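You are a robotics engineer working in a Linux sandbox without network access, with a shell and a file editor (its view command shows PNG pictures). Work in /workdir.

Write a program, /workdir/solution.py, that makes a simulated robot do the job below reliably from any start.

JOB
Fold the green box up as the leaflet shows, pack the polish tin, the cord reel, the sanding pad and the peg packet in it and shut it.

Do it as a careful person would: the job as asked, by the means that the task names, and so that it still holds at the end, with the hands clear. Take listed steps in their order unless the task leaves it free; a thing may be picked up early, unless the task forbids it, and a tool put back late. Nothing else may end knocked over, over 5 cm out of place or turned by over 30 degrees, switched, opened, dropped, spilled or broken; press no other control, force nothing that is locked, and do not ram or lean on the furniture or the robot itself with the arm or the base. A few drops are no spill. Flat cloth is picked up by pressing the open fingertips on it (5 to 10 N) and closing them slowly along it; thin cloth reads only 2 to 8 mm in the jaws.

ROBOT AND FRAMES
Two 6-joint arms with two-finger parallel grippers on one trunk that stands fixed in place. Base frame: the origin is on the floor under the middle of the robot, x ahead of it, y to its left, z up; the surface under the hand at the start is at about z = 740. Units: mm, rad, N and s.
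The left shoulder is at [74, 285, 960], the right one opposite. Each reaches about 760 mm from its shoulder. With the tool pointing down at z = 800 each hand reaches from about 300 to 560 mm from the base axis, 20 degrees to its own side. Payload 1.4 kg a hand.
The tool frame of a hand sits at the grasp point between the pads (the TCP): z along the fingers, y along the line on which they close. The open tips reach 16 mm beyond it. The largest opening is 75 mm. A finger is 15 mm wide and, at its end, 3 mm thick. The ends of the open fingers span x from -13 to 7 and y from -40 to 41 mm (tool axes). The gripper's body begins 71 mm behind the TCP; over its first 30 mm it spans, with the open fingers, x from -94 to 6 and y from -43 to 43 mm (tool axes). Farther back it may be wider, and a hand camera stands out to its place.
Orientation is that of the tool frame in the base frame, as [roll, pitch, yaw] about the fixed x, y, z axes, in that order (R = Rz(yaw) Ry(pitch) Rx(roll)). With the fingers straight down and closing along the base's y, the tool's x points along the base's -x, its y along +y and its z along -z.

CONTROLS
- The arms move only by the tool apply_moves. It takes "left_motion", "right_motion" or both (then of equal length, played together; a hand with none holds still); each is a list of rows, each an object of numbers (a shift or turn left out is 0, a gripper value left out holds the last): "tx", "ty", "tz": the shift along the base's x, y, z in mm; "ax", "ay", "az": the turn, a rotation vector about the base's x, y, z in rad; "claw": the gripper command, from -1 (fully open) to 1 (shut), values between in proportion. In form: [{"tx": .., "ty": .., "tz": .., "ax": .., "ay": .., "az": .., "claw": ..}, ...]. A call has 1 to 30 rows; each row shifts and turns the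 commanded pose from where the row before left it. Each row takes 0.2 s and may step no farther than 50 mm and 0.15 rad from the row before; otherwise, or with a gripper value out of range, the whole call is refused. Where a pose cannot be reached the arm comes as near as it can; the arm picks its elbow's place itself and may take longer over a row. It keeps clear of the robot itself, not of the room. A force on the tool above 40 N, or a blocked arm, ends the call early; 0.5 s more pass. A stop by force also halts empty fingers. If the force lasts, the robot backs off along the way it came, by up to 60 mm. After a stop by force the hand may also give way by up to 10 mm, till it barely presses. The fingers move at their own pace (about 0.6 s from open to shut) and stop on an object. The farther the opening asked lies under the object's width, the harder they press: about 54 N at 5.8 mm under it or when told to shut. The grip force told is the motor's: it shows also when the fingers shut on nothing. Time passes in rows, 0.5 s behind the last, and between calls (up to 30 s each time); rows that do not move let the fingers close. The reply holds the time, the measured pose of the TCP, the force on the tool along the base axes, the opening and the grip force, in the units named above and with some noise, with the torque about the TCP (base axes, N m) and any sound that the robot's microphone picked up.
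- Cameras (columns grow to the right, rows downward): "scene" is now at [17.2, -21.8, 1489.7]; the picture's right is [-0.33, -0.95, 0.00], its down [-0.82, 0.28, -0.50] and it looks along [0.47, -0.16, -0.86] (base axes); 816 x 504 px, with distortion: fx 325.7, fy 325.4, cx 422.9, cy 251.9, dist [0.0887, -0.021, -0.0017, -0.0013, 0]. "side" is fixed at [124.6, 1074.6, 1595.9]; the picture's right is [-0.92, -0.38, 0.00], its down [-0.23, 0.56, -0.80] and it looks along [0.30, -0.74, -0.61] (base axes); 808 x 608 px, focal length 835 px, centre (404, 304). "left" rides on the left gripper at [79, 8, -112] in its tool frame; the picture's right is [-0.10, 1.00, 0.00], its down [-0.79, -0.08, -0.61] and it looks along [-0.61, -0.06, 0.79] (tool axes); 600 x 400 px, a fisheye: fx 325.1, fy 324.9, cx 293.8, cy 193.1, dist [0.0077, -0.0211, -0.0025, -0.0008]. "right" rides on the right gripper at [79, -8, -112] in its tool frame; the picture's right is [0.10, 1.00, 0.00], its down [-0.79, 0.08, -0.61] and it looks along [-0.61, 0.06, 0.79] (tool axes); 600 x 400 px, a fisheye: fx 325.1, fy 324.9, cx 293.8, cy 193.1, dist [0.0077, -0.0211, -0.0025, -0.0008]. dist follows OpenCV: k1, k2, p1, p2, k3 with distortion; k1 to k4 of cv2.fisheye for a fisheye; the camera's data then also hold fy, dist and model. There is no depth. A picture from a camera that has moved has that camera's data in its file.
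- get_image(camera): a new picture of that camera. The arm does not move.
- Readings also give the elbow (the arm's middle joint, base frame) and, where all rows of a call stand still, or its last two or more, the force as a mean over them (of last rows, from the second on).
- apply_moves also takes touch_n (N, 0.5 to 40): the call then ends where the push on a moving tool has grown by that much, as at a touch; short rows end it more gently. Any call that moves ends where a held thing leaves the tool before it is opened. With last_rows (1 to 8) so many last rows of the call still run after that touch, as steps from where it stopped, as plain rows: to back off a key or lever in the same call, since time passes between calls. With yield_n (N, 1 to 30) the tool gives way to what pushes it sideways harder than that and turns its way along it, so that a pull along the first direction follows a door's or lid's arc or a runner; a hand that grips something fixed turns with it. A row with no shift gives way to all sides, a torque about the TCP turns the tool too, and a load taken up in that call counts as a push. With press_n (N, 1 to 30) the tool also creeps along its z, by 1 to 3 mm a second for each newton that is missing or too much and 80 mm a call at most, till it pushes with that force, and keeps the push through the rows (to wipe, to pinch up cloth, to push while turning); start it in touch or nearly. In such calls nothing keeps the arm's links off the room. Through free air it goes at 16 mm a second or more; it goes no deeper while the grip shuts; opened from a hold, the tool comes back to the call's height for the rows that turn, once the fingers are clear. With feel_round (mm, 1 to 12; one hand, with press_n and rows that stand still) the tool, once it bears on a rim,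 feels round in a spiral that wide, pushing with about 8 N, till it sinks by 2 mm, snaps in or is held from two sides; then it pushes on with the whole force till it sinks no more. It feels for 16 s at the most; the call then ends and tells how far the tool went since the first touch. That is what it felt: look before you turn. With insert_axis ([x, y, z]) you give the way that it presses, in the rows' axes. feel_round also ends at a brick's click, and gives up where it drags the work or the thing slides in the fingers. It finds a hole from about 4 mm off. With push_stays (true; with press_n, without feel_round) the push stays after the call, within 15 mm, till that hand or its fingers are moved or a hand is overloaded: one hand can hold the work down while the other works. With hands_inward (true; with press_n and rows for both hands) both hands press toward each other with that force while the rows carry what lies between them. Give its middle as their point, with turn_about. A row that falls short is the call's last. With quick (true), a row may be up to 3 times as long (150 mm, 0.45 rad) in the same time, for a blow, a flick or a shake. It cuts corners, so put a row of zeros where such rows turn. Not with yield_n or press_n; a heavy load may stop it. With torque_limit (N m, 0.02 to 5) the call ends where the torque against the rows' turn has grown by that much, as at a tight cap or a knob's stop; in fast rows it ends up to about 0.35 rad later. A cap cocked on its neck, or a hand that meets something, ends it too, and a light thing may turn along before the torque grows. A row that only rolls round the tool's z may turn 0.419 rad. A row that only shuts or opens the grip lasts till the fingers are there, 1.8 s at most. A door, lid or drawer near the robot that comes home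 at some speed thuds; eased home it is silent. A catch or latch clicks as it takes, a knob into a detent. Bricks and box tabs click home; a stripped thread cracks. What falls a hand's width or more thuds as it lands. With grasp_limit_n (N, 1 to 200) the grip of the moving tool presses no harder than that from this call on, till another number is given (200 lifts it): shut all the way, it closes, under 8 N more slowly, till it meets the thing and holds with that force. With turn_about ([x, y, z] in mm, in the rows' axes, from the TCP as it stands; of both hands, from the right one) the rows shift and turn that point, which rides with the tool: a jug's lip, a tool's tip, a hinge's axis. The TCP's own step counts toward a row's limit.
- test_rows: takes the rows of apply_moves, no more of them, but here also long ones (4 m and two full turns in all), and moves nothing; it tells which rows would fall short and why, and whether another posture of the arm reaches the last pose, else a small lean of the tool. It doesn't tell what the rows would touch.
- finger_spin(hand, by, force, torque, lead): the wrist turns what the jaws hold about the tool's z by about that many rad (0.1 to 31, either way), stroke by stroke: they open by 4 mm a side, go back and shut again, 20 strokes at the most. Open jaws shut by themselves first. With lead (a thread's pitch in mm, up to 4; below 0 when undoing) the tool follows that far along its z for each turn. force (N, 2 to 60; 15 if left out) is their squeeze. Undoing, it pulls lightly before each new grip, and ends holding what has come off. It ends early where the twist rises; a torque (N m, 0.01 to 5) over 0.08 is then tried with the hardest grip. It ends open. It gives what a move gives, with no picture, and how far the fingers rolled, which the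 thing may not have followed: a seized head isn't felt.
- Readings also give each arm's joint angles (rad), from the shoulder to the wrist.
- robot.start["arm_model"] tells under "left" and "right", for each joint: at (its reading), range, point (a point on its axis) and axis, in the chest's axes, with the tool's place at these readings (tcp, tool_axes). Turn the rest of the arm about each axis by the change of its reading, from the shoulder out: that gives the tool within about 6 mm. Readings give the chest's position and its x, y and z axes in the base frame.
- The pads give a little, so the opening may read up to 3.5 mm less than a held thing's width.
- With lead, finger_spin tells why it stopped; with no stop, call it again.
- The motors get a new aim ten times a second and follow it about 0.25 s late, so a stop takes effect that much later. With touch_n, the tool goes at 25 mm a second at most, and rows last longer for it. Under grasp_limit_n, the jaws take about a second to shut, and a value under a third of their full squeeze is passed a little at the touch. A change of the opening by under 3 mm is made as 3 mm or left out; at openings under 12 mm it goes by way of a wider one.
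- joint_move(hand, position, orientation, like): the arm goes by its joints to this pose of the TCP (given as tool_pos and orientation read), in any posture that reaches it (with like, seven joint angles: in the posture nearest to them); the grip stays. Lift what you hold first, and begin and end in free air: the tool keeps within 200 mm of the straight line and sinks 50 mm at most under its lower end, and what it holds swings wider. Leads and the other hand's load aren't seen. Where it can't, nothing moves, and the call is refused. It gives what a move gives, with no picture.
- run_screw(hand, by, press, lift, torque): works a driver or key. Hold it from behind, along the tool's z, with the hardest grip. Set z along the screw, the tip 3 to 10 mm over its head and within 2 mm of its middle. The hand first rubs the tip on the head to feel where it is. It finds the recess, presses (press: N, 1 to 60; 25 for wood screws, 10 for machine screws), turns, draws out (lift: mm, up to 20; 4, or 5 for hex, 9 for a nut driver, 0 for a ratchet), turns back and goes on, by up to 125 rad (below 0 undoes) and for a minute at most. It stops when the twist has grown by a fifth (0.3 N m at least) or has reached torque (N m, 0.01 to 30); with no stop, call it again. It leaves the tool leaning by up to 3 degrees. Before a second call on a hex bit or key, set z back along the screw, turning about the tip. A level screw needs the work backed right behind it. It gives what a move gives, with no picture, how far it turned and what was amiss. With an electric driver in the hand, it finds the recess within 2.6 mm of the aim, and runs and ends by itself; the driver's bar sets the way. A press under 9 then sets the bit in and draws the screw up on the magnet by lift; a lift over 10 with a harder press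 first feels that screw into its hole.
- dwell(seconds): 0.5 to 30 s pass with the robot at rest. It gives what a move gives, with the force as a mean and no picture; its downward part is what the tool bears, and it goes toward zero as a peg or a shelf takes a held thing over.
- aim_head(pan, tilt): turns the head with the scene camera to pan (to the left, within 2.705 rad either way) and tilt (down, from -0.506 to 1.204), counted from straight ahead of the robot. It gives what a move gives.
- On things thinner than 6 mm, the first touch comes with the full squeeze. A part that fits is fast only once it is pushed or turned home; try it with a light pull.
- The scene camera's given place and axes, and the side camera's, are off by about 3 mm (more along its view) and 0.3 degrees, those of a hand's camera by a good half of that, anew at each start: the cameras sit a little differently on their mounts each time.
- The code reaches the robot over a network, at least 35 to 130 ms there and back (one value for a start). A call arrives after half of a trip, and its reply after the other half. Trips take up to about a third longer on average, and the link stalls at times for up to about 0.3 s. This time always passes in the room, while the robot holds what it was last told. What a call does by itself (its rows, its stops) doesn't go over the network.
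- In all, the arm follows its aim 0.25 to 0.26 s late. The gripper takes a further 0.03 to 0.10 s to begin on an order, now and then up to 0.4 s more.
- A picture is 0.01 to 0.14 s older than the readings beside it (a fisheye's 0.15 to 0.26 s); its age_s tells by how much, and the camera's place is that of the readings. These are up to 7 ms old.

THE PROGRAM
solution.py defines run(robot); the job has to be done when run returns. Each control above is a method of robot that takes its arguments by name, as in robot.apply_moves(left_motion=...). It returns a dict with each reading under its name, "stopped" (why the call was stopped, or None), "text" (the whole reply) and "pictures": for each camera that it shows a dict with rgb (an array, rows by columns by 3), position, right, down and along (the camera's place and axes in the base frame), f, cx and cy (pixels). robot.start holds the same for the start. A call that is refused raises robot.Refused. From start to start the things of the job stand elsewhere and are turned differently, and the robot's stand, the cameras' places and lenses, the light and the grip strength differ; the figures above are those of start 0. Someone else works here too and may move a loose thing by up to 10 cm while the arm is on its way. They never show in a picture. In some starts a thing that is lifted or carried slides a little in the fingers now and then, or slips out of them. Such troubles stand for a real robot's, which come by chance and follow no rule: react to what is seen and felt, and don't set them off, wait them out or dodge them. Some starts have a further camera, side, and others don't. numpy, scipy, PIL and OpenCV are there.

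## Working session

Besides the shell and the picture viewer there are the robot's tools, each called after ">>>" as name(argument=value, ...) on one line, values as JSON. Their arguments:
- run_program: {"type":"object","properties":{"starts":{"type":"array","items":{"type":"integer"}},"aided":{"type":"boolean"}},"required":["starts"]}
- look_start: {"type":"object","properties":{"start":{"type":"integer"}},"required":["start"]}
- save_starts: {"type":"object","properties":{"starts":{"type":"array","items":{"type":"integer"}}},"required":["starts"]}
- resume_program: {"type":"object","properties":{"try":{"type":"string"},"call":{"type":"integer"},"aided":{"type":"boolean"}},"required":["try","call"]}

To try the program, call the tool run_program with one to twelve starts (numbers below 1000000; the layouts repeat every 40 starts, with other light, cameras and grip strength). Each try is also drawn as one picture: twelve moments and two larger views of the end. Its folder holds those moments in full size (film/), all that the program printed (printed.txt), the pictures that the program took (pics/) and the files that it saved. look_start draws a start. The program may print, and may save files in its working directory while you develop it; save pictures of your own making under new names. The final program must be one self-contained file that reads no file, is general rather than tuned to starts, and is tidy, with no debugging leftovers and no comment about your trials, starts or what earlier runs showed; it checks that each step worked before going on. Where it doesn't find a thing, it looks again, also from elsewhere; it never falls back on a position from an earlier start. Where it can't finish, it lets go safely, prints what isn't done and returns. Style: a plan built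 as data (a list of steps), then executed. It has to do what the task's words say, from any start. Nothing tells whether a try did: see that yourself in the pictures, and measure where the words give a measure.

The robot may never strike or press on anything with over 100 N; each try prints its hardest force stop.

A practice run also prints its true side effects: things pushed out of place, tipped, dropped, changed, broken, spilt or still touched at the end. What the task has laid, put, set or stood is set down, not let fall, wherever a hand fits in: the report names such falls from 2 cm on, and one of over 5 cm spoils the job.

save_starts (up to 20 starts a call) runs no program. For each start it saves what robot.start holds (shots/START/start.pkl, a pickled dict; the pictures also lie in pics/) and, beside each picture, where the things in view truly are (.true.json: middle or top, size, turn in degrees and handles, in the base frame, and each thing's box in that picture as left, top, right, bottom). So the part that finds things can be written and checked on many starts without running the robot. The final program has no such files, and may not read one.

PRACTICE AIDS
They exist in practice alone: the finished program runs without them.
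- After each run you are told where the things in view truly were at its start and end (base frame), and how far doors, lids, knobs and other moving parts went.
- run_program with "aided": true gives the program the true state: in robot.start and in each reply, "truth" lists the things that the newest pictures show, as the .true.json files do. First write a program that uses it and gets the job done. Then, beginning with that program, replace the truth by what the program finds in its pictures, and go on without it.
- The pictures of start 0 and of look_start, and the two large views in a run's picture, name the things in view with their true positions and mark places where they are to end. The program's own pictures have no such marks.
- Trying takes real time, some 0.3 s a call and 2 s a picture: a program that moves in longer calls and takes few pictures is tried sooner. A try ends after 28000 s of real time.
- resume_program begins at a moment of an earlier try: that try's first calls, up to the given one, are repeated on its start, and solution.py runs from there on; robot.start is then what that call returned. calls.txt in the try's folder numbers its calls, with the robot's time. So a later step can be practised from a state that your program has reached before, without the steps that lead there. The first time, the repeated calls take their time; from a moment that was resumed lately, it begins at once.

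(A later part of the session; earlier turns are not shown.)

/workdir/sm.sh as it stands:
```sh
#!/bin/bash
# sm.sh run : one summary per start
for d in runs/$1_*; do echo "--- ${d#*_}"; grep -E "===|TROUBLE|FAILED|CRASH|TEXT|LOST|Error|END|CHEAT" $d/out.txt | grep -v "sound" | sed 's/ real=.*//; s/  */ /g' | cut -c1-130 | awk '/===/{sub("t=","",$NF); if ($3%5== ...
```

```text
truly, parts that move: green box front wall turns from 90 (shut) to 0 (open) degrees: -0 at the start, -0 to 0.5 on the way, 0.1 at the end; green box right front ear turns from 90 (shut) to 0 (open) degrees: -0 at the start, -0 to -0 on the way, -0 at the end; green box right side turns from 90 (shut) to 0 (open) degrees: 0 at the start, 0 to 115.4 on the way, 65 at the end; green box wall top turns from 90 (shut) to 0 (open) degrees: -0 at the start, -0 to -0 on the way, -0 at the end; green box inner wall turns from 90 (shut) to 0 (open) degrees: 0 at the start, 0 to 0 on the way, -0 at the end; green box left front ear turns from 90 (shut) to 0 (open) degrees: -0 at the start, -0 to 0.4 on the way, 0.4 at the end; green box left side turns from 90 (shut) to 0 (open) degrees: 0 at the start, -0.3 to 2.1 on the way, 0.1 at the end; green box back wall turns from 90 (shut) to 0 (open) degrees: -0 at the start, -0.6 to 0.7 on the way, 0 at the end

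start 132: the program ran to its end; ended at 1407 s after 758 calls; force stops 2, the hardest at 40 N; side effects: none; picture: runs/100_start132/film.png
truly, at the start (base frame, mm): green box middle [495.0, 210.0, 741.0], turned 29.0 degrees; polish tin middle [511.0, -243.0, 750.0], turned -45.0 degrees; green box inside top [494.0, 211.0, 743.0], turned 29.0 degrees; cord reel middle [519.0, -69.0, 751.0], turned -44.0 degrees; sanding pad middle [299.0, 9.0, 750.0], turned 103.0 degrees; peg packet middle [341.0, -93.0, 750.0], turned 132.0 degrees; green box left side middle [398.0, 157.0, 741.0], turned to 0.0 degrees (shut 90.0, open 0.0); green box left back ear middle [345.0, 254.0, 741.0], turned to 0.0 degrees (shut 90.0, open 0.0); green box left front ear middle [452.0, 58.0, 741.0], turned to -0.0 degrees (shut 90.0, open 0.0); green box back wall middle [442.0, 307.0, 741.0], turned to -0.0 degrees (shut 90.0, open 0.0); green box left lid wing middle [302.0, 355.0, 741.0], turned to 0.0 degrees (shut 90.0, open 0.0); green box front wall middle [548.0, 113.0, 741.0], turned to -0.0 degrees (shut 90.0, open 0.0); green box wall top middle [561.0, 89.0, 741.0], turned to -0.0 degrees (shut 90.0, open 0.0); green box lid middle [392.0, 400.0, 741.0], turned to 0.0 degrees (shut 90.0, open 0.0); green box inner wall middle [574.0, 65.0, 741.0], turned to 0.0 degrees (shut 90.0, open 0.0); green box right side middle [592.0, 263.0, 741.0], turned to 0.0 degrees (shut 90.0, open 0.0)
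truly, at the end (base frame, mm): green box middle [387.0, 10.0, 741.0], turned 4.0 degrees; polish tin middle [342.0, 41.0, 753.0], turned -41.0 degrees; green box inside top [386.0, 12.0, 743.0], turned 4.0 degrees; cord reel middle [425.0, -24.0, 754.0], turned -41.0 degrees; sanding pad middle [419.0, 46.0, 753.0], turned 6.0 degrees; peg packet middle [360.0, -31.0, 753.0], turned -177.0 degrees; green work shorts middle [502.0, -614.0, 768.0], its own corners (two of the hem, then the upper outer ends) [[559.0, -560.0, 741.0], [540.0, -709.0, 741.0], [494.0, -649.0, 764.0], [437.0, -476.0, 742.0]], the middle of its top edge [505.0, -535.0, 766.0], 22% lying open; green box left back ear middle [322.0, 90.0, 766.0], turned to 89.4 degrees (shut 90.0, open 0.0); green box back wall middle [381.0, 98.0, 766.0], turned to 87.4 degrees (shut 90.0, open 0.0); green box left front ear middle [334.0, -77.0, 766.0], turned to 89.6 degrees (shut 90.0, open 0.0); green box right back ear middle [440.0, 97.0, 765.0], turned to 89.5 degrees (shut 90.0, open 0.0); green box wall top middle [392.0, -73.0, 789.0], turned to 92.7 degrees (shut 90.0, open 0.0); green box front wall middle [392.0, -76.0, 766.0], turned to 89.4 degrees (shut 90.0, open 0.0); green box inner wall middle [391.0, -69.0, 766.0], turned to 86.5 degrees (shut 90.0, open 0.0); green box lid flap middle [391.0, -65.0, 770.0], turned to 87.1 degrees (shut 90.0, open 0.0); green box right front ear middle [448.0, -69.0, 765.0], turned to 89.6 degrees (shut 90.0, open 0.0)
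truly, parts that move: green box left side turns from 90 (shut) to 0 (open) degrees: 0 at the start, 0 to 158.5 on the way, 89.8 at the end; green box left back ear turns from 90 (shut) to 0 (open) degrees: 0 at the start, -69.9 to 158.4 on the way, 89.4 at the end; green box left front ear turns from 90 (shut) to 0 (open) degrees: -0 at the start, -70 to 151.5 on the way, 89.6 at the end; green box back wall turns from 90 (shut) to 0 (open) degrees: -0 at the start, -0.5 to 90.6 on the way, 87.4 at the end; green box left lid wing turns from 90 (shut) to 0 (open) degrees: 0 at the start, 0 to 172 on the way, 98 at the end; green box front wall turns from 90 (shut) to 0 (open) degrees: -0 at the start, -0.2 to 90.5 on the way, 89.4 at the end; green box wall top turns from 90 (shut) to 0 (open) degrees: -0 at the start, -0 to 105.9 on the way, 92.7 at the end; green box lid turns from 90 (shut) to 0 (open) degrees: 0 at the start, -0.7 to 92.5 on the way, 92.5 at the end

start 134: the program ran to its end; ended at 1384 s after 758 calls; force stops 0; side effects: none; picture: runs/100_start134/film.png
truly, at the start (base frame, mm): green box middle [474.0, 129.0, 741.0], turned 31.0 degrees; polish tin middle [400.0, -182.0, 750.0], turned -85.0 degrees; green box inside top [474.0, 131.0, 743.0], turned 31.0 degrees; cord reel middle [389.0, -372.0, 751.0], turned 10.0 degrees; sanding pad middle [486.0, -306.0, 750.0], turned -167.0 degrees; peg packet middle [528.0, -224.0, 750.0], turned -6.0 degrees; green box left back ear middle [323.0, 167.0, 741.0], turned to 0.0 degrees (shut 90.0, open 0.0); green box left side middle [380.0, 72.0, 741.0], turned to 0.0 degrees (shut 90.0, open 0.0); green box left lid wing middle [275.0, 266.0, 741.0], turned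 to 0.0 degrees (shut 90.0, open 0.0); green box left front ear middle [437.0, -24.0, 741.0], turned to -0.0 degrees (shut 90.0, open 0.0); green box back wall middle [418.0, 224.0, 741.0], turned to -0.0 degrees (shut 90.0, open 0.0); green box lid middle [363.0, 315.0, 741.0], turned to 0.0 degrees (shut 90.0, open 0.0); green box front wall middle [531.0, 34.0, 741.0], turned to -0.0 degrees (shut 90.0, open 0.0); green box wall top middle [545.0, 11.0, 741.0], turned to -0.0 degrees (shut 90.0, open 0.0); green box inner wall middle [559.0, -12.0, 741.0], turned to 0.0 degrees (shut 90.0, open 0.0); green box right back ear middle [513.0, 281.0, 741.0], turned to 0.0 degrees (shut 90.0, open 0.0)
truly, at the end (base frame, mm): green box middle [385.0, 18.0, 741.0], turned 0.0 degrees; polish tin middle [340.0, 52.0, 753.0], turned -85.0 degrees; green box inside top [385.0, 19.0, 743.0], turned 0.0 degrees; cord reel middle [421.0, -26.0, 754.0], turned 9.0 degrees; sanding pad middle [414.0, 55.0, 753.0], turned 180.0 degrees; peg packet middle [353.0, -20.0, 753.0], turned 0.0 degrees; green box left back ear middle [325.0, 101.0, 766.0], turned to 89.7 degrees (shut 90.0, open 0.0); green box back wall middle [385.0, 105.0, 766.0], turned to 87.4 degrees (shut 90.0, open 0.0); green work shorts middle [502.0, -664.0, 768.0], its own corners (two of the hem, then the upper outer ends) [[559.0, -610.0, 741.0], [540.0, -759.0, 741.0], [494.0, -699.0, 764.0], [437.0, -526.0, 742.0]], the middle of its top edge [505.0, -585.0, 766.0], 22% lying open; green box right back ear middle [444.0, 101.0, 765.0], turned to 90.0 degrees (shut 90.0, open 0.0); green box left front ear middle [328.0, -66.0, 766.0], turned to 89.6 degrees (shut 90.0, open 0.0); green box wall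 top middle [385.0, -66.0, 789.0], turned to 92.6 degrees (shut 90.0, open 0.0); green box front wall middle [385.0, -69.0, 766.0], turned to 89.4 degrees (shut 90.0, open 0.0); green box inner wall middle [385.0, -62.0, 766.0], turned to 86.5 degrees (shut 90.0, open 0.0); green box lid flap middle [385.0, -58.0, 771.0], turned to 87.2 degrees (shut 90.0, open 0.0); green box right front ear middle [442.0, -66.0, 765.0], turned to 89.6 degrees (shut 90.0, open 0.0)
truly, parts that move: green box left back ear turns from 90 (shut) to 0 (open) degrees: 0 at the start, -68.5 to 160.7 on the way, 89.7 at the end; green box left side turns from 90 (shut) to 0 (open) degrees: 0 at the start, 0 to 157.9 on the way, 89.7 at the end; green box left lid wing turns from 90 (shut) to 0 (open) degrees: 0 at the start, -0.4 to 162.2 on the way, 92.1 at the end; green box left front ear turns from 90 (shut) to 0 (open) degrees: -0 at the start, -68.6 to 152.1 on the way, 89.6 at the end; green box back wall turns from 90 (shut) to 0 (open) degrees: -0 at the start, -0.5 to 90.6 on the way, 87.4 at the end; green box lid turns from 90 (shut) to 0 (open) degrees: 0 at the start, -0.7 to 92.3 on the way, 92.3 at the end; green box front wall turns from 90 (shut) to 0 (open) degrees: -0 at the start, -0.2 to 90.6 on the way, 89.4 at the end; green box wall top turns from 90 (shut) to 0 (open) degrees: -0 at the start, -0 to 106.4 on the way, 92.6 at the end

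start 135: the program ran to its end; ended at 1389 s after 801 calls; force stops 2, the hardest at 40 N; side effects: none; picture: runs/100_start135/film.png
truly, at the start (base frame, mm): green box middle [478.0, 325.0, 741.0], turned 21.0 degrees; polish tin middle [581.0, -259.0, 750.0], turned -8.0 degrees; green box inside top [478.0, 327.0, 743.0], turned 21.0 degrees; cord reel middle [482.0, -4.0, 751.0], turned -95.0 degrees; sanding pad middle [378.0, -162.0, 750.0], turned -135.0 degrees; peg packet middle [535.0, -100.0, 750.0], turned 93.0 degrees; green work shorts middle [552.0, -564.0, 768.0], its own corners (two of the hem, then the upper outer ends) [[609.0, -510.0, 741.0], [590.0, -659.0, 741.0], [544.0, -599.0, 764.0], [487.0, -426.0, 742.0]], the middle of its top edge [555.0, -485.0, 766.0], 22% lying open; green box left front ear middle [415.0, 181.0, 741.0], turned to -0.0 degrees (shut 90.0, open 0.0); green box left side middle [375.0, 286.0, 741.0], turned to 0.0 degrees (shut 90.0, open 0.0); green box left back ear middle [336.0, 389.0, 741.0], turned to 0.0 degrees (shut 90.0, open 0.0); green box front wall middle [518.0, 222.0, 741.0], turned to -0.0 degrees (shut 90.0, open 0.0); green box wall top middle [528.0, 196.0, 741.0], turned to -0.0 degrees (shut 90.0, open 0.0); green box inner wall middle [537.0, 171.0, 741.0], turned to 0.0 degrees (shut 90.0, open 0.0); green box back wall middle [439.0, 429.0, 741.0], turned to -0.0 degrees (shut 90.0, open 0.0); green box left lid wing middle [306.0, 494.0, 741.0], turned to 0.0 degrees (shut 90.0, open 0.0); green box right front ear middle [622.0, 259.0, 741.0], turned to -0.0 degrees (shut 90.0, open 0.0)
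truly, at the end (base frame, mm): green box middle [392.0, 4.0, 741.0], turned 0.0 degrees; polish tin middle [346.0, -454.0, 750.0], turned -8.0 degrees; green box inside top [392.0, 6.0, 743.0], turned 0.0 degrees; cord reel middle [427.0, -29.0, 754.0], turned -96.0 degrees; sanding pad middle [451.0, -258.0, 761.0], turned 174.0 degrees; peg packet middle [522.0, -320.0, 750.0], turned 0.0 degrees; green box wall top middle [392.0, -79.0, 789.0], turned to 92.3 degrees (shut 90.0, open 0.0); green box right front ear middle [449.0, -79.0, 765.0], turned to 89.6 degrees (shut 90.0, open 0.0); green box front wall middle [392.0, -83.0, 766.0], turned to 89.4 degrees (shut 90.0, open 0.0); green box inner wall middle [392.0, -75.0, 766.0], turned to 86.8 degrees (shut 90.0, open 0.0); green box lid flap middle [391.0, 311.0, 759.0], turned to 63.8 degrees (shut 90.0, open 0.0); green box left front ear middle [335.0, -79.0, 766.0], turned to 89.6 degrees (shut 90.0, open 0.0); green box left lid wing middle [312.0, 224.0, 760.0], turned to 98.9 degrees (shut 90.0, open 0.0); green box right side middle [478.0, 5.0, 766.0], turned to 91.3 degrees (shut 90.0, open 0.0); green box lid middle [391.0, 221.0, 742.0], turned to -0.0 degrees (shut 90.0, open 0.0); green box left side middle [305.0, 4.0, 766.0], turned to 89.9 degrees (shut 90.0, open 0.0)
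truly, parts that move: green box left front ear turns from 90 (shut) to 0 (open) degrees: -0 at the start, -70.9 to 146.3 on the way, 89.6 at the end; green box left side turns from 90 (shut) to 0 (open) degrees: 0 at the start, 0 to 158.7 on the way, 89.9 at the end; green box left back ear turns from 90 (shut) to 0 (open) degrees: 0 at the start, -70.9 to 161.2 on the way, 93.1 at the end; green box front wall turns from 90 (shut) to 0 (open) degrees: -0 at the start, -0.2 to 90.5 on the way, 89.4 at the end; green box wall top turns from 90 (shut) to 0 (open) degrees: -0 at the start, -0 to 104 on the way, 92.3 at the end; green box inner wall turns from 90 (shut) to 0 (open) degrees: 0 at the start, -1.1 to 111.9 on the way, 86.8 at the end; green box back wall turns from 90 (shut) to 0 (open) degrees: -0 at the start, -0.2 to 0.4 on the way, 0 at the end; green box left lid wing turns from 90 (shut) to 0 (open) degrees: 0 at the start, 0 to 172 on the way, 98.9 at the end

start 137: the program ran to its end; ended at 1391 s after 773 calls; force stops 1, the hardest at 40 N; side effects: none; picture: runs/100_start137/film.png
truly, at the start (base frame, mm): green box middle [425.0, 162.0, 741.0], turned -24.0 degrees; polish tin middle [452.0, -180.0, 750.0], turned 169.0 degrees; green box inside top [425.0, 163.0, 743.0], turned -24.0 degrees; cord reel middle [330.0, -320.0, 751.0], turned 103.0 degrees; sanding pad middle [441.0, -312.0, 750.0], turned 107.0 degrees; peg packet middle [544.0, -187.0, 750.0], turned -132.0 degrees; green box left front ear middle [278.0, 104.0, 741.0], turned to -0.0 degrees (shut 90.0, open 0.0); green box inner wall middle [358.0, 11.0, 741.0], turned to 0.0 degrees (shut 90.0, open 0.0); green box wall top middle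 [369.0, 36.0, 741.0], turned to -0.0 degrees (shut 90.0, open 0.0); green box front wall middle [380.0, 61.0, 741.0], turned to -0.0 degrees (shut 90.0, open 0.0); green box left side middle [324.0, 207.0, 741.0], turned to 0.0 degrees (shut 90.0, open 0.0); green box right front ear middle [480.0, 14.0, 741.0], turned to -0.0 degrees (shut 90.0, open 0.0); green box right side middle [526.0, 117.0, 741.0], turned to 0.0 degrees (shut 90.0, open 0.0); green box left back ear middle [368.0, 307.0, 741.0], turned to 0.0 degrees (shut 90.0, open 0.0); green box back wall middle [470.0, 263.0, 741.0], turned to -0.0 degrees (shut 90.0, open 0.0); green box right back ear middle [570.0, 218.0, 741.0], turned to 0.0 degrees (shut 90.0, open 0.0)
truly, at the end (base frame, mm): green box middle [387.0, 7.0, 741.0], turned 1.0 degrees; polish tin middle [343.0, 39.0, 753.0], turned 171.0 degrees; green box inside top [387.0, 8.0, 743.0], turned 1.0 degrees; sanding pad middle [420.0, 43.0, 753.0], turned 177.0 degrees; peg packet middle [356.0, -32.0, 753.0], turned -180.0 degrees; green box left back ear middle [326.0, 89.0, 766.0], turned to 89.4 degrees (shut 90.0, open 0.0); green work shorts middle [502.0, -664.0, 768.0], its own corners (two of the hem, then the upper outer ends) [[559.0, -610.0, 741.0], [540.0, -759.0, 741.0], [494.0, -699.0, 764.0], [437.0, -526.0, 742.0]], the middle of its top edge [505.0, -585.0, 766.0], 22% lying open; green box back wall middle [386.0, 94.0, 766.0], turned to 87.4 degrees (shut 90.0, open 0.0); green box left front ear middle [330.0, -77.0, 766.0], turned to 89.6 degrees (shut 90.0, open 0.0); green box wall top middle [388.0, -77.0, 789.0], turned to 92.1 degrees (shut 90.0, open 0.0); green box front wall middle [388.0, -80.0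, 766.0], turned to 89.4 degrees (shut 90.0, open 0.0); green box right back ear middle [445.0, 91.0, 765.0], turned to 89.5 degrees (shut 90.0, open 0.0); green box inner wall middle [388.0, -73.0, 766.0], turned to 87.0 degrees (shut 90.0, open 0.0); green box lid flap middle [388.0, -69.0, 771.0], turned to 87.3 degrees (shut 90.0, open 0.0); green box right front ear middle [445.0, -76.0, 765.0], turned to 89.6 degrees (shut 90.0, open 0.0); green box left lid wing middle [307.0, 10.0, 772.0], turned to 98.1 degrees (shut 90.0, open 0.0)
truly, parts that move: green box left front ear turns from 90 (shut) to 0 (open) degrees: -0 at the start, -73.6 to 147.7 on the way, 89.6 at the end; green box inner wall turns from 90 (shut) to 0 (open) degrees: 0 at the start, -1 to 113.7 on the way, 87 at the end; green box wall top turns from 90 (shut) to 0 (open) degrees: -0 at the start, -0.1 to 104.1 on the way, 92.1 at the end; green box front wall turns from 90 (shut) to 0 (open) degrees: -0 at the start, -0.2 to 90.5 on the way, 89.4 at the end; green box left side turns from 90 (shut) to 0 (open) degrees: 0 at the start, 0 to 159.4 on the way, 89.7 at the end; green box right front ear turns from 90 (shut) to 0 (open) degrees: -0 at the start, -73.6 to 157.1 on the way, 89.6 at the end; green box right side turns from 90 (shut) to 0 (open) degrees: 0 at the start, 0 to 159.5 on the way, 91.3 at the end; green box left back ear turns from 90 (shut) to 0 (open) degrees: 0 at the start, -73.5 to 161 on the way, 89.4 at the end

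start 138: the program ran to its end; ended at 1577 s after 812 calls; force stops 2, the hardest at 40 N; side effects: none; picture: runs/100_start138/film.png
truly, at the start (base frame, mm): green box middle [381.0, 133.0, 741.0], turned -23.0 degrees; polish tin middle [529.0, -254.0, 750.0], turned 60.0 degrees; green box inside top [382.0, 135.0, 743.0], turned -23.0 degrees; cord reel middle [353.0, -264.0, 751.0], turned 23.0 degrees; sanding pad middle [508.0, -84.0, 750.0], turned -171.0 degrees; peg packet middle [643.0, -27.0, 750.0], turned 116.0 degrees; green box front wall middle [338.0, 31.0, 741.0], turned to -0.0 degrees (shut 90.0, open 0.0); green box left side middle [279.0, 176.0, 741.0], turned to 0.0 degrees (shut 90.0, open 0.0); green box left front ear middle [235.0, 72.0, 741.0], turned to -0.0 degrees (shut 90.0, open 0.0); green box wall top middle [327.0, 6.0, 741.0], turned to -0.0 degrees (shut 90.0, open 0.0); green box inner wall middle [317.0, -19.0, 741.0], turned to 0.0 degrees (shut 90.0, open 0.0); green box right side middle [483.0, 90.0, 741.0], turned to 0.0 degrees (shut 90.0, open 0.0); green box back wall middle [424.0, 235.0, 741.0], turned to -0.0 degrees (shut 90.0, open 0.0); green box right front ear middle [439.0, -13.0, 741.0], turned to -0.0 degrees (shut 90.0, open 0.0); green box left back ear middle [322.0, 278.0, 741.0], turned to 0.0 degrees (shut 90.0, open 0.0); green box right back ear middle [525.0, 192.0, 741.0], turned to 0.0 degrees (shut 90.0, open 0.0)
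truly, at the end (base frame, mm): green box middle [390.0, 11.0, 741.0], turned 0.0 degrees; polish tin middle [347.0, 46.0, 753.0], turned 60.0 degrees; green box inside top [390.0, 13.0, 743.0], turned 0.0 degrees; sanding pad middle [416.0, 50.0, 753.0], turned 179.0 degrees; peg packet middle [358.0, -24.0, 753.0], turned -180.0 degrees; green work shorts middle [502.0, -614.0, 768.0], its own corners (two of the hem, then the upper outer ends) [[559.0, -560.0, 741.0], [540.0, -709.0, 741.0], [494.0, -649.0, 764.0], [437.0, -476.0, 742.0]], the middle of its top edge [505.0, -535.0, 766.0], 22% lying open; green box left back ear middle [330.0, 94.0, 766.0], turned to 89.6 degrees (shut 90.0, open 0.0); green box back wall middle [390.0, 99.0, 766.0], turned to 87.4 degrees (shut 90.0, open 0.0); green box left front ear middle [333.0, -72.0, 766.0], turned to 89.6 degrees (shut 90.0, open 0.0); green box wall top middle [391.0, -72.0, 789.0], turned to 93.0 degrees (shut 90.0, open 0.0); green box front wall middle [391.0, -76.0, 766.0], turned to 89.4 degrees (shut 90.0, open 0.0); green box inner wall middle [391.0, -69.0, 766.0], turned to 86.2 degrees (shut 90.0, open 0.0); green box right back ear middle [449.0, 95.0, 765.0], turned to 89.9 degrees (shut 90.0, open 0.0); green box lid flap middle [391.0, -64.0, 771.0], turned to 87.3 degrees (shut 90.0, open 0.0); green box right front ear middle [447.0, -72.0, 765.0], turned to 89.6 degrees (shut 90.0, open 0.0); green box left lid wing middle [311.0, 15.0, 772.0], turned to 98.5 degrees (shut 90.0, open 0.0)
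truly, parts that move: green box front wall turns from 90 (shut) to 0 (open) degrees: -0 at the start, -0.2 to 90.5 on the way, 89.4 at the end; green box left side turns from 90 (shut) to 0 (open) degrees: 0 at the start, -0.6 to 156.1 on the way, 89.6 at the end; green box left front ear turns from 90 (shut) to 0 (open) degrees: -0 at the start, -62.6 to 149.2 on the way, 89.6 at the end; green box wall top turns from 90 (shut) to 0 (open) degrees: -0 at the start, -0 to 105.5 on the way, 93 at the end; green box inner wall turns from 90 (shut) to 0 (open) degrees: 0 at the start, -1.3 to 110.8 on the way, 86.2 at the end; green box right side turns from 90 (shut) to 0 (open) degrees: 0 at the start, 0 to 160 on the way, 91.2 at the end; green box back wall turns from 90 (shut) to 0 (open) degrees: -0 at the start, -0.3 to 90.6 on the way, 87.4 at the end; green box right front ear turns from 90 (shut) to 0 (open) degrees: -0 at the start, -75.7 to 155.3 on the way, 89.6 at the end

start 140: the program ran to its end; ended at 1296 s after 702 calls; force stops 3, the hardest at 43 N; side effects: none; picture: runs/100_start140/film.png
truly, at the start (base frame, mm): green box middle [374.0, 291.0, 741.0], turned 47.0 degrees; polish tin middle [316.0, -255.0, 750.0], turned -79.0 degrees; green box inside top [373.0, 292.0, 743.0], turned 47.0 degrees; cord reel middle [410.0, -4.0, 751.0], turned 134.0 degrees; sanding pad middle [308.0, -111.0, 750.0], turned 19.0 degrees; peg packet middle [578.0, -79.0, 750.0], turned -175.0 degrees; green box left side middle [298.0, 211.0, 741.0], turned to 0.0 degrees (shut 90.0, open 0.0); green box left front ear middle [380.0, 134.0, 741.0], turned to -0.0 degrees (shut 90.0, open 0.0); green box left back ear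 middle [218.0, 287.0, 741.0], turned to 0.0 degrees (shut 90.0, open 0.0); green box front wall middle [455.0, 215.0, 741.0], turned to -0.0 degrees (shut 90.0, open 0.0); green box wall top middle [475.0, 196.0, 741.0], turned to -0.0 degrees (shut 90.0, open 0.0); green box inner wall middle [494.0, 178.0, 741.0], turned to 0.0 degrees (shut 90.0, open 0.0); green box back wall middle [294.0, 367.0, 741.0], turned to -0.0 degrees (shut 90.0, open 0.0); green box left lid wing middle [146.0, 369.0, 741.0], turned to 0.0 degrees (shut 90.0, open 0.0); green box right side middle [450.0, 372.0, 741.0], turned to -0.0 degrees (shut 90.0, open 0.0); green box right front ear middle [532.0, 294.0, 741.0], turned to -0.0 degrees (shut 90.0, open 0.0)
truly, at the end (base frame, mm): green box middle [369.0, 2.0, 741.0], turned -1.0 degrees; polish tin middle [331.0, 34.0, 753.0], turned -80.0 degrees; green box inside top [369.0, 4.0, 743.0], turned -1.0 degrees; cord reel middle [412.0, -36.0, 754.0], turned 134.0 degrees; sanding pad middle [400.0, 37.0, 753.0], turned 2.0 degrees; peg packet middle [339.0, -37.0, 753.0], turned 179.0 degrees; green work shorts middle [452.0, -614.0, 768.0], its own corners (two of the hem, then the upper outer ends) [[509.0, -560.0, 741.0], [490.0, -709.0, 741.0], [444.0, -649.0, 764.0], [387.0, -476.0, 742.0]], the middle of its top edge [455.0, -535.0, 766.0], 22% lying open; green box left back ear middle [310.0, 86.0, 766.0], turned to 89.4 degrees (shut 90.0, open 0.0); green box left front ear middle [311.0, -81.0, 766.0], turned to 89.6 degrees (shut 90.0, open 0.0); green box back wall middle [370.0, 90.0, 766.0], turned to 87.4 degrees (shut 90.0, open 0.0); green box wall top middle [368.0, -81.0, 790.0], turned to 82.3 degrees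 (shut 90.0, open 0.0); green box front wall middle [368.0, -85.0, 766.0], turned to 89.4 degrees (shut 90.0, open 0.0); green box inner wall middle [368.0, -78.0, 767.0], turned to 96.8 degrees (shut 90.0, open 0.0); green box lid flap middle [369.0, -73.0, 769.0], turned to 86.7 degrees (shut 90.0, open 0.0); green box right back ear middle [429.0, 85.0, 765.0], turned to 89.4 degrees (shut 90.0, open 0.0); green box right front ear middle [426.0, -82.0, 765.0], turned to 89.6 degrees (shut 90.0, open 0.0)
truly, parts that move: green box left side turns from 90 (shut) to 0 (open) degrees: 0 at the start, 0 to 159.4 on the way, 89.5 at the end; green box left front ear turns from 90 (shut) to 0 (open) degrees: -0 at the start, -73.7 to 144.2 on the way, 89.6 at the end; green box left back ear turns from 90 (shut) to 0 (open) degrees: 0 at the start, -73.7 to 162.8 on the way, 89.4 at the end; green box front wall turns from 90 (shut) to 0 (open) degrees: -0 at the start, -0.2 to 90.5 on the way, 89.4 at the end; green box wall top turns from 90 (shut) to 0 (open) degrees: -0 at the start, -0 to 103.2 on the way, 82.3 at the end; green box inner wall turns from 90 (shut) to 0 (open) degrees: 0 at the start, -1.3 to 111.9 on the way, 96.8 at the end; green box back wall turns from 90 (shut) to 0 (open) degrees: -0 at the start, -0.8 to 90.6 on the way, 87.4 at the end; green box left lid wing turns from 90 (shut) to 0 (open) degrees: 0 at the start, 0 to 172 on the way, 98.2 at the end

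start 142: the program ran to its end; ended at 1618 s after 867 calls; force stops 1, the hardest at 40 N; side effects: none; picture: runs/100_start142/film.png
truly, at the start (base frame, mm): green box middle [458.0, 135.0, 741.0], turned -16.0 degrees; polish tin middle [439.0, -268.0, 750.0], turned -50.0 degrees; green box inside top [459.0, 137.0, 743.0], turned -16.0 degrees; cord reel middle [326.0, -139.0, 751.0], turned 130.0 degrees; sanding pad middle [562.0, -139.0, 750.0], turned 124.0 degrees; peg packet middle [628.0, -36.0, 750.0], turned 172.0 degrees; green box left front ear middle [321.0, 57.0, 741.0], turned to -0.0 degrees (shut 90.0, open 0.0); green box left side middle [352.0, 165.0, 741.0], turned to 0.0 degrees (shut 90.0, open 0.0); green box front wall middle [428.0, 29.0, 741.0], turned to -0.0 degrees (shut 90.0, open 0.0); green box wall top middle [421.0, 2.0, 741.0], turned to -0.0 degrees (shut 90.0, open 0.0); green box inner wall middle [413.0, -23.0, 741.0], turned to 0.0 degrees (shut 90.0, open 0.0); green box left back ear middle [382.0, 271.0, 741.0], turned to 0.0 degrees (shut 90.0, open 0.0); green work shorts middle [502.0, -614.0, 768.0], its own corners (two of the hem, then the upper outer ends) [[559.0, -560.0, 741.0], [540.0, -709.0, 741.0], [494.0, -649.0, 764.0], [437.0, -476.0, 742.0]], the middle of its top edge [505.0, -535.0, 766.0], 22% lying open; green box back wall middle [488.0, 242.0, 741.0], turned to -0.0 degrees (shut 90.0, open 0.0); green box right front ear middle [534.0, -3.0, 741.0], turned to -0.0 degrees (shut 90.0, open 0.0); green box right side middle [565.0, 105.0, 741.0], turned to 0.0 degrees (shut 90.0, open 0.0)
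truly, at the end (base frame, mm): green box middle [376.0, 11.0, 741.0], turned -1.0 degrees; polish tin middle [337.0, 47.0, 753.0], turned -50.0 degrees; green box inside top [376.0, 12.0, 743.0], turned -1.0 degrees; cord reel middle [413.0, -26.0, 754.0], turned 131.0 degrees; sanding pad middle [409.0, 46.0, 753.0], turned 178.0 degrees; peg packet middle [346.0, -25.0, 753.0], turned 179.0 degrees; green work shorts middle [502.0, -614.0, 768.0], its own corners (two of the hem, then the upper outer ends) [[559.0, -560.0, 741.0], [540.0, -709.0, 741.0], [494.0, -649.0, 764.0], [437.0, -476.0, 742.0]], the middle of its top edge [505.0, -535.0, 766.0], 22% lying open; green box left back ear middle [317.0, 95.0, 766.0], turned to 89.5 degrees (shut 90.0, open 0.0); green box back wall middle [377.0, 98.0, 766.0], turned to 87.4 degrees (shut 90.0, open 0.0); green box left front ear middle [318.0, -72.0, 766.0], turned to 89.6 degrees (shut 90.0, open 0.0); green box wall top middle [375.0, -73.0, 789.0], turned to 93.0 degrees (shut 90.0, open 0.0); green box front wall middle [375.0, -76.0, 766.0], turned to 89.4 degrees (shut 90.0, open 0.0); green box inner wall middle [375.0, -69.0, 766.0], turned to 86.2 degrees (shut 90.0, open 0.0); green box lid flap middle [375.0, -65.0, 771.0], turned to 87.3 degrees (shut 90.0, open 0.0); green box right back ear middle [436.0, 93.0, 765.0], turned to 89.9 degrees (shut 90.0, open 0.0); green box right front ear middle [432.0, -73.0, 765.0], turned to 89.6 degrees (shut 90.0, open 0.0)
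truly, parts that move: green box left front ear turns from 90 (shut) to 0 (open) degrees: -0 at the start, -73.5 to 157.5 on the way, 89.6 at the end; green box left side turns from 90 (shut) to 0 (open) degrees: 0 at the start, 0 to 159.4 on the way, 89.7 at the end; green box front wall turns from 90 (shut) to 0 (open) degrees: -0 at the start, -0.2 to 90.6 on the way, 89.4 at the end; green box wall top turns from 90 (shut) to 0 (open) degrees: -0 at the start, -0 to 105.8 on the way, 93 at the end; green box inner wall turns from 90 (shut) to 0 (open) degrees: 0 at the start, -0.9 to 110.6 on the way, 86.2 at the end; green box left back ear turns from 90 (shut) to 0 (open) degrees: 0 at the start, -73.4 to 160.7 on the way, 89.5 at the end; green box back wall turns from 90 (shut) to 0 (open) degrees: -0 at the start, -0.6 to 90.6 on the way, 87.4 at the end; green box right front ear turns from 90 (shut) to 0 (open) degrees: -0 at the start, -76.1 to 153.8 on the way, 89.6 at the end

start 143: the program ran to its end; ended at 1315 s after 725 calls; force stops 0; side effects: none; picture: runs/100_start143/film.png
truly, at the start (base frame, mm): green box middle [405.0, 167.0, 741.0], turned -6.0 degrees; polish tin middle [316.0, -235.0, 750.0], turned -175.0 degrees; green box inside top [405.0, 168.0, 743.0], turned -6.0 degrees; cord reel middle [295.0, -102.0, 751.0], turned 107.0 degrees; sanding pad middle [424.0, -213.0, 750.0], turned 123.0 degrees; peg packet middle [494.0, -102.0, 750.0], turned 12.0 degrees; green box left front ear middle [283.0, 67.0, 741.0], turned to -0.0 degrees (shut 90.0, open 0.0); green box left side middle [294.0, 179.0, 741.0], turned to 0.0 degrees (shut 90.0, open 0.0); green box front wall middle [393.0,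 57.0, 741.0], turned to -0.0 degrees (shut 90.0, open 0.0); green box wall top middle [390.0, 29.0, 741.0], turned to -0.0 degrees (shut 90.0, open 0.0); green box inner wall middle [387.0, 3.0, 741.0], turned to 0.0 degrees (shut 90.0, open 0.0); green box left back ear middle [306.0, 288.0, 741.0], turned to 0.0 degrees (shut 90.0, open 0.0); green box right front ear middle [502.0, 43.0, 741.0], turned to -0.0 degrees (shut 90.0, open 0.0); green box back wall middle [416.0, 277.0, 741.0], turned to -0.0 degrees (shut 90.0, open 0.0); green box right side middle [515.0, 155.0, 741.0], turned to 0.0 degrees (shut 90.0, open 0.0); green box right back ear middle [526.0, 265.0, 741.0], turned to 0.0 degrees (shut 90.0, open 0.0)
truly, at the end (base frame, mm): green box middle [377.0, 10.0, 741.0], turned 3.0 degrees; polish tin middle [336.0, 46.0, 753.0], turned -172.0 degrees; green box inside top [377.0, 12.0, 743.0], turned 3.0 degrees; cord reel middle [419.0, -22.0, 754.0], turned 110.0 degrees; sanding pad middle [409.0, 49.0, 753.0], turned -178.0 degrees; peg packet middle [349.0, -28.0, 753.0], turned 3.0 degrees; green work shorts middle [452.0, -664.0, 768.0], its own corners (two of the hem, then the upper outer ends) [[509.0, -610.0, 741.0], [490.0, -759.0, 741.0], [444.0, -699.0, 764.0], [387.0, -526.0, 742.0]], the middle of its top edge [455.0, -585.0, 766.0], 22% lying open; green box left back ear middle [314.0, 91.0, 765.0], turned to 89.4 degrees (shut 90.0, open 0.0); green box back wall middle [373.0, 98.0, 766.0], turned to 87.4 degrees (shut 90.0, open 0.0); green box left front ear middle [323.0, -76.0, 765.0], turned to 89.6 degrees (shut 90.0, open 0.0); green box wall top middle [380.0, -73.0, 789.0], turned to 92.3 degrees (shut 90.0,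 open 0.0); green box right back ear middle [432.0, 96.0, 766.0], turned to 89.4 degrees (shut 90.0, open 0.0); green box front wall middle [380.0, -77.0, 766.0], turned to 89.4 degrees (shut 90.0, open 0.0); green box inner wall middle [380.0, -70.0, 766.0], turned to 86.8 degrees (shut 90.0, open 0.0); green box lid flap middle [380.0, -65.0, 771.0], turned to 87.2 degrees (shut 90.0, open 0.0); green box right front ear middle [438.0, -71.0, 766.0], turned to 89.6 degrees (shut 90.0, open 0.0)
truly, parts that move: green box left front ear turns from 90 (shut) to 0 (open) degrees: -0 at the start, -71.2 to 151.8 on the way, 89.6 at the end; green box left side turns from 90 (shut) to 0 (open) degrees: 0 at the start, 0 to 158.7 on the way, 90.3 at the end; green box front wall turns from 90 (shut) to 0 (open) degrees: -0 at the start, -0.2 to 90.5 on the way, 89.4 at the end; green box wall top turns from 90 (shut) to 0 (open) degrees: -0 at the start, -0 to 103.8 on the way, 92.3 at the end; green box inner wall turns from 90 (shut) to 0 (open) degrees: 0 at the start, -1 to 112 on the way, 86.8 at the end; green box left back ear turns from 90 (shut) to 0 (open) degrees: 0 at the start, -71.1 to 158.7 on the way, 89.4 at the end; green box right front ear turns from 90 (shut) to 0 (open) degrees: -0 at the start, -77.6 to 148 on the way, 89.6 at the end; green box back wall turns from 90 (shut) to 0 (open) degrees: -0 at the start, -0.4 to 90.6 on the way, 87.4 at the end

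start 149: the program ran to its end; ended at 1434 s after 753 calls; force stops 0; side effects: none; picture: runs/100_start149/film.png
truly, at the start (base frame, mm): green box middle [487.0, 184.0, 741.0], turned 20.0 degrees; polish tin middle [384.0, -160.0, 750.0], turned -141.0 degrees; green box inside top [487.0, 185.0, 743.0], turned 20.0 degrees; cord reel middle [373.0, -311.0, 751.0], turned -154.0 degrees; sanding pad middle [551.0, -136.0, 750.0], turned -15.0 degrees; peg packet middle [538.0, -221.0, 750.0], turned -153.0 degrees; green box left side middle [383.0, 146.0, 741.0], turned to 0.0 degrees (shut 90.0, open 0.0); green box left front ear middle [421.0, 41.0, 741.0], turned to -0.0 degrees (shut 90.0, open 0.0); green box left back ear middle [346.0, 250.0, 741.0], turned to 0.0 degrees (shut 90.0, open 0.0); green box front wall middle [525.0, 80.0, 741.0], turned to -0.0 degrees (shut 90.0, open 0.0); green box wall top middle [534.0, 54.0, 741.0], turned to -0.0 degrees (shut 90.0, open 0.0); green box back wall middle [450.0, 288.0, 741.0], turned to -0.0 degrees (shut 90.0, open 0.0); green box inner wall middle [543.0, 29.0, 741.0], turned to 0.0 degrees (shut 90.0, open 0.0); green box left lid wing middle [318.0, 356.0, 741.0], turned to 0.0 degrees (shut 90.0, open 0.0); green box right side middle [591.0, 221.0, 741.0], turned to 0.0 degrees (shut 90.0, open 0.0); green box lid middle [414.0, 387.0, 741.0], turned to 0.0 degrees (shut 90.0, open 0.0)
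truly, at the end (base frame, mm): green box middle [388.0, 4.0, 741.0], turned -1.0 degrees; polish tin middle [345.0, 37.0, 753.0], turned -141.0 degrees; green box inside top [388.0, 5.0, 743.0], turned -1.0 degrees; cord reel middle [430.0, -32.0, 754.0], turned -154.0 degrees; sanding pad middle [416.0, 38.0, 753.0], turned 0.0 degrees; peg packet middle [357.0, -34.0, 753.0], turned 179.0 degrees; green box left back ear middle [330.0, 88.0, 766.0], turned to 89.4 degrees (shut 90.0, open 0.0); green work shorts middle [502.0, -664.0, 768.0], its own corners (two of the hem, then the upper outer ends) [[559.0, -610.0, 741.0], [540.0, -759.0, 741.0], [494.0, -699.0, 764.0], [437.0, -526.0, 742.0]], the middle of its top edge [505.0, -585.0, 766.0], 22% lying open; green box back wall middle [390.0, 91.0, 766.0], turned to 87.4 degrees (shut 90.0, open 0.0); green box left front ear middle [330.0, -79.0, 766.0], turned to 89.6 degrees (shut 90.0, open 0.0); green box wall top middle [387.0, -80.0, 789.0], turned to 92.2 degrees (shut 90.0, open 0.0); green box front wall middle [387.0, -83.0, 766.0], turned to 89.4 degrees (shut 90.0, open 0.0); green box inner wall middle [387.0, -76.0, 766.0], turned to 86.9 degrees (shut 90.0, open 0.0); green box lid flap middle [387.0, -72.0, 771.0], turned to 87.2 degrees (shut 90.0, open 0.0); green box right back ear middle [449.0, 86.0, 766.0], turned to 89.4 degrees (shut 90.0, open 0.0); green box right front ear middle [444.0, -81.0, 766.0], turned to 89.6 degrees (shut 90.0, open 0.0)
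truly, parts that move: green box left side turns from 90 (shut) to 0 (open) degrees: 0 at the start, 0 to 158.4 on the way, 89.7 at the end; green box left front ear turns from 90 (shut) to 0 (open) degrees: -0 at the start, -69.5 to 148.8 on the way, 89.6 at the end; green box left back ear turns from 90 (shut) to 0 (open) degrees: 0 at the start, -69.4 to 163.6 on the way, 89.4 at the end; green box front wall turns from 90 (shut) to 0 (open) degrees: -0 at the start, -0.2 to 90.5 on the way, 89.4 at the end; green box wall top turns from 90 (shut) to 0 (open) degrees: -0 at the start, -0 to 105.4 on the way, 92.2 at the end; green box back wall turns from 90 (shut) to 0 (open) degrees: -0 at the start, -0.2 to 90.6 on the way, 87.4 at the end; green box inner wall turns from 90 (shut) to 0 (open) degrees: 0 at the start, -1.5 to 112.4 on the way, 86.9 at the end; green box left lid wing turns from 90 (shut) to 0 (open) degrees: 0 at the start, 0 to 171.2 on the way, 97.5 at the end
```

```bash
cd /workdir; ./sm.sh 100
```

```text
--- start125
0@0 5@282 
  s6 [262] TROUBLE the flap has not come up 
  s6 [304] TROUBLE the flap has not come up 
  s6 [318] TROUBLE the box is out of reach 
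  s6 [347] TROUBLE the flap has not come up 
  s6 [362] TROUBLE the box is out of reach 
  s6 [376] TROUBLE the box is out of reach 
  s6 [376] FAILED raise the other side the box is out of reach 
--- start128
0@0 5@154 10@470 
  s14 [425] TEXT stopped in row 3 (right hand): the held thing left the tool 
  s14 [447] TEXT heard: click, click 15@834 
  s15 [478] TEXT stopped in row 2 (left hand): the force on the tool passed its limit at 40 N (the readings are from after the stop) 20@1112 25@1346 
  s25 [744] END t=1361 
--- start132
0@0 
  s3 [124] TROUBLE the flap has not come up 5@281 
  s6 [245] TEXT stopped in row 1 (left hand): the arm was blocked (hand on something outside) 
  s6 [246] TEXT stopped in row 1 (left hand): the force on the tool passed its limit at 40 N (the readings are from after the stop) 
  s6 [269] TEXT stopped in row 4 (left hand): the force on the tool passed its limit at 40 N (the readings are from after the stop) 
  s6 [270] TROUBLE the flap has not come up 10@662 
  s14 [508] TEXT stopped in row 3 (right hand): the held thing left the tool 
  s14 [524] TEXT heard: click, click 15@979 20@1194 25@1393 
  s25 [758] END t=1407 
--- start134
0@0 5@187 10@483 
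  s14 [421] TEXT stopped in row 3 (right hand): the held thing left the tool 
  s14 [436] TEXT heard: click, click 15@791 
  s15 [492] TROUBLE the flap has not come up 20@1166 
  s24 [741] TEXT stopped in row 11 (right hand): the held thing left the tool 25@1370 
  s25 [758] END t=1384 
--- start135
0@0 
  s1 [36] TROUBLE too few views of the blank 
  s1 [68] TROUBLE too few views of the blank 5@322 10@633 
  s14 [503] TEXT stopped in row 3 (right hand): the held thing left the tool 
  s14 [519] TEXT heard: click, click 15@944 
  s15 [565] TEXT stopped in row 3 (left hand): the force on the tool passed its limit at 40 N (the readings are from after the stop) 
  s15 [568] TEXT stopped in row 2 (left hand): the force on the tool passed its limit at 40 N (the readings are from after the stop) 20@1225 
  s21 [716] TROUBLE the sanding pad is not in the fingers 
  s21 [733] TROUBLE the sanding pad is not found 
  s21 [750] TROUBLE the sanding pad is not found 
  s21 [767] TROUBLE the sanding pad is not found 
  s21 [784] TROUBLE the sanding pad is not found 
  s21 [801] TROUBLE the sanding pad is not found 
  s21 [801] FAILED pack the sanding pad the sanding pad is not found 
--- start137
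0@0 
  s3 [91] TEXT stopped in row 1 (left hand): the force on the tool passed its limit at 40 N (the readings are from after the stop) 
  s3 [104] TROUBLE the flap has not come up 5@264 10@510 
  s14 [448] TEXT stopped in row 3 (right hand): the held thing left the tool 
  s14 [450] TEXT stopped in row 3 (right hand): the held thing left the tool 
  s14 [452] TEXT stopped in row 3 (right hand): the held thing left the tool 
  s14 [454] TEXT stopped in row 3 (right hand): the held thing left the tool 
  s14 [456] TEXT stopped in row 3 (right hand): the held thing left the tool 
  s14 [458] TEXT stopped in row 3 (right hand): the held thing left the tool 
  s14 [459] TEXT stopped in row 4 (right hand): the held thing left the tool 
  s14 [460] TEXT stopped in row 4 (right hand): the held thing left the tool 
  s14 [462] TEXT stopped in row 3 (right hand): the held thing left the tool 
  s14 [463] TEXT stopped in row 4 (right hand): the held thing left the tool 
  s14 [467] TEXT stopped in row 3 (right hand): the held thing left the tool 
  s14 [483] TEXT heard: click, click 15@867 
  s15 [525] TROUBLE the flap has not come up 20@1158 
  s21 [680] TROUBLE the sanding pad is not in the fingers 25@1376 
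  s25 [773] END t=1391 
--- start138
0@0 
  s3 [112] TROUBLE the flap has not come up 
  s3 [141] TEXT stopped in row 1 (left hand): the force on the tool passed its limit at 40 N (the readings are from after the stop) 5@306 10@594 
  s14 [459] TEXT stopped in row 2 (right hand): the held thing left the tool 
  s14 [476] TEXT heard: click, click 15@921 
  s15 [551] TEXT stopped in row 2 (left hand): the force on the tool passed its limit at 40 N (the readings are from after the stop) 
  s15 [552] TROUBLE the flap has not come up 20@1342 
  s24 [795] TEXT stopped in row 11 (right hand): the held thing left the tool 25@1562 
  s25 [812] END t=1577 
--- start140
0@0 
  s3 [109] TEXT left hand out of reach: row 4 (row 4: the arm would meet the robot's body; short by 9.0 mm and 0.07 rad) 
  s3 [111] TEXT left hand out of reach: row 4 (row 4: the arm would meet the robot's body; short by 11.0 mm and 0.087 rad) 
  s3 [112] TEXT stopped in row 2 (left hand): the force on the tool passed its limit at 41 N (the readings are from after the stop) 
  s3 [120] TEXT left hand out of reach: row 4 (row 4: the arm would meet the robot's body; short by 3.0 mm and 0.017 rad) 
  s3 [120] TEXT stopped in row 4 (left hand): the force on the tool passed its limit at 43 N (the readings are from after the stop) 
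  s3 [122] TEXT stopped in row 5 (left hand): the force on the tool passed its limit at 40 N (the readings are from after the stop) 5@249 10@519 
  s14 [434] TEXT stopped in row 3 (right hand): the held thing left the tool 
  s14 [438] TEXT stopped in row 3 (right hand): the held thing left the tool 
  s14 [454] TEXT heard: click, click 15@829 20@1085 25@1282 
  s25 [702] END t=1296 
--- start142
0@0 5@198 10@532 
  s12 [415] TROUBLE the near front ear does not stay in 
  s12 [462] TROUBLE the near front ear does not stay in 
  s14 [577] TEXT stopped in row 2 (right hand): the held thing left the tool 
  s14 [595] TEXT heard: click, click 15@1108 
  s15 [629] TEXT stopped in row 1 (left hand): the force on the tool passed its limit at 40 N (the readings are from after the stop) 20@1378 
  s24 [849] TEXT stopped in row 11 (right hand): the held thing left the tool 25@1603 
  s25 [867] END t=1618 
--- start143
0@0 
  s3 [126] TROUBLE the flap has not come up 5@278 10@535 
  s14 [452] TEXT stopped in row 1 (right hand): the held thing left the tool 
  s14 [474] TEXT heard: click, click 15@856 20@1104 
  s24 [708] TEXT stopped in row 11 (right hand): the held thing left the tool 25@1300 
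  s25 [725] END t=1315 
--- start148
0@0 
  s3 [110] TEXT stopped in row 2 (left hand): the force on the tool passed its limit at 40 N (the readings are from after the stop) 5@258 
  s7 [309] TEXT right hand out of reach: row 8 (row 8: the arm can't take that pose from this posture; short by 3.0 mm and 0.0 rad) 
  s7 [309] TROUBLE a place is out of reach 
  s7 [311] TEXT right hand out of reach: row 1 (row 1: the arm can't take that pose from this posture; short by 7.0 mm and 0.017 rad) 
  s7 [312] TEXT right hand out of reach: row 1 (row 1: the arm can't take that pose from this posture; short by 15.0 mm and 0.017 rad) 
  s7 [315] TEXT right hand out of reach: row 1 (row 1: the arm can't take that pose from this posture; short by 9.0 mm and 0.017 rad) 
  s7 [316] TEXT right hand out of reach: row 1 (row 1: the arm can't take that pose from this posture; short by 13.0 mm and 0.035 rad) 
  s7 [317] TEXT right hand out of reach: row 1 (row 1: the arm can't take that pose from this posture; short by 10.0 mm and 0.035 rad) 
  s7 [320] TEXT right hand out of reach: row 1 (row 1: the arm can't take that pose from this posture; short by 10.0 mm and 0.035 rad) 
  s7 [321] TEXT right hand out of reach: row 1 (row 1: the arm can't take that pose from this posture; short by 14.0 mm and 0.052 rad) 
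  s7 [321] TROUBLE a place is out of reach 
  s7 [323] TEXT right hand out of reach: row 1 (row 1: the arm can't take that pose from this posture; short by 9.0 mm and 0.017 rad) 
  s7 [324] TEXT right hand out of reach: row 1 (row 1: the arm can't take that pose from this posture; short by 18.0 mm and 0.035 rad) 
  s7 [326] TEXT right hand out of reach: row 1 (row 1: the arm can't take that pose from this posture; short by 11.0 mm and 0.035 rad) 
  s7 [327] TEXT right hand out of reach: row 1 (row 1: the arm can't take that pose from this posture; short by 13.0 mm and 0.035 rad) 
  s7 [328] TEXT right hand out of reach: row 1 (row 1: the arm can't take that pose from this posture; short by 17.0 mm and 0.052 rad) 
  s7 [331] TEXT right hand out of reach: row 1 (row 1: the arm can't take that pose from this posture; short by 14.0 mm and 0.035 rad) 
  s7 [332] TEXT right hand out of reach: row 1 (row 1: the arm can't take that pose from this posture; short by 21.0 mm and 0.052 rad) 
  s7 [332] TROUBLE a place is out of reach 
  s7 [334] TEXT right hand out of reach: row 1 (row 1: the arm can't take that pose from this posture; short by 11.0 mm and 0.017 rad) 
  s7 [335] TEXT right hand out of reach: row 1 (row 1: the arm can't take that pose from this posture; short by 15.0 mm and 0.035 rad) 
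  s7 [337] TEXT right hand out of reach: row 1 (row 1: the arm can't take that pose from this posture; short by 18.0 mm and 0.052 rad) 
  s7 [338] TEXT right hand out of reach: row 1 (row 1: the arm can't take that pose from this posture; short by 16.0 mm and 0.035 rad) 
  s7 [339] TEXT right hand out of reach: row 1 (row 1: the arm can't take that pose from this posture; short by 18.0 mm and 0.052 rad) 
  s7 [340] TEXT right hand out of reach: row 1 (row 1: the arm can't take that pose from this posture; short by 16.0 mm and 0.052 rad) 
  s7 [343] TEXT right hand out of reach: row 1 (row 1: the arm can't take that pose from this posture; short by 21.0 mm and 0.052 rad) 
  s7 [343] TROUBLE a place is out of reach 
  s7 [345] TEXT right hand out of reach: row 1 (row 1: the arm can't take that pose from this posture; short by 15.0 mm and 0.035 rad) 
  s7 [346] TEXT right hand out of reach: row 1 (row 1: the arm can't take that pose from this posture; short by 13.0 mm and 0.035 rad) 
  s7 [348] TEXT right hand out of reach: row 1 (row 1: the arm can't take that pose from this posture; short by 16.0 mm and 0.035 rad) 
  s7 [349] TEXT right hand out of reach: row 1 (row 1: the arm can't take that pose from this posture; short by 17.0 mm and 0.035 rad) 
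  s7 [350] TEXT right hand out of reach: row 1 (row 1: the arm can't take that pose from this posture; short by 18.0 mm and 0.052 rad) 
  s7 [351] TEXT right hand out of reach: row 1 (row 1: the arm can't take that pose from this posture; short by 18.0 mm and 0.052 rad) 
  s7 [354] TEXT right hand out of reach: row 1 (row 1: the arm can't take that pose from this posture; short by 20.0 mm and 0.052 rad) 
  s7 [354] TROUBLE a place is out of reach 
  s7 [356] TEXT right hand out of reach: row 1 (row 1: the arm can't take that pose from this posture; short by 13.0 mm and 0.035 rad) 
  s7 [357] TEXT right hand out of reach: row 1 (row 1: the arm can't take that pose from this posture; short by 9.0 mm and 0.035 rad) 
  s7 [359] TEXT right hand out of reach: row 1 (row 1: the arm can't take that pose from this posture; short by 14.0 mm and 0.035 rad) 
  s7 [360] TEXT right hand out of reach: row 1 (row 1: the arm can't take that pose from this posture; short by 11.0 mm and 0.035 rad) 
  s7 [361] TEXT right hand out of reach: row 1 (row 1: the arm can't take that pose from this posture; short by 11.0 mm and 0.035 rad) 
  s7 [364] TEXT right hand out of reach: row 1 (row 1: the arm can't take that pose from this posture; short by 19.0 mm and 0.035 rad) 
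  s7 [365] TEXT right hand out of reach: row 1 (row 1: the arm can't take that pose from this posture; short by 12.0 mm and 0.035 rad) 
  s7 [365] TROUBLE a place is out of reach 
  s7 [365] FAILED set the far side upright a place is out of reach 
--- start149
0@0 5@225 10@499 
  s14 [426] TEXT stopped in row 3 (right hand): the held thing left the tool 
  s14 [444] TEXT heard: click, click 15@842 
  s15 [520] TROUBLE the flap has not come up 20@1217 25@1419 
  s25 [753] END t=1434 
```

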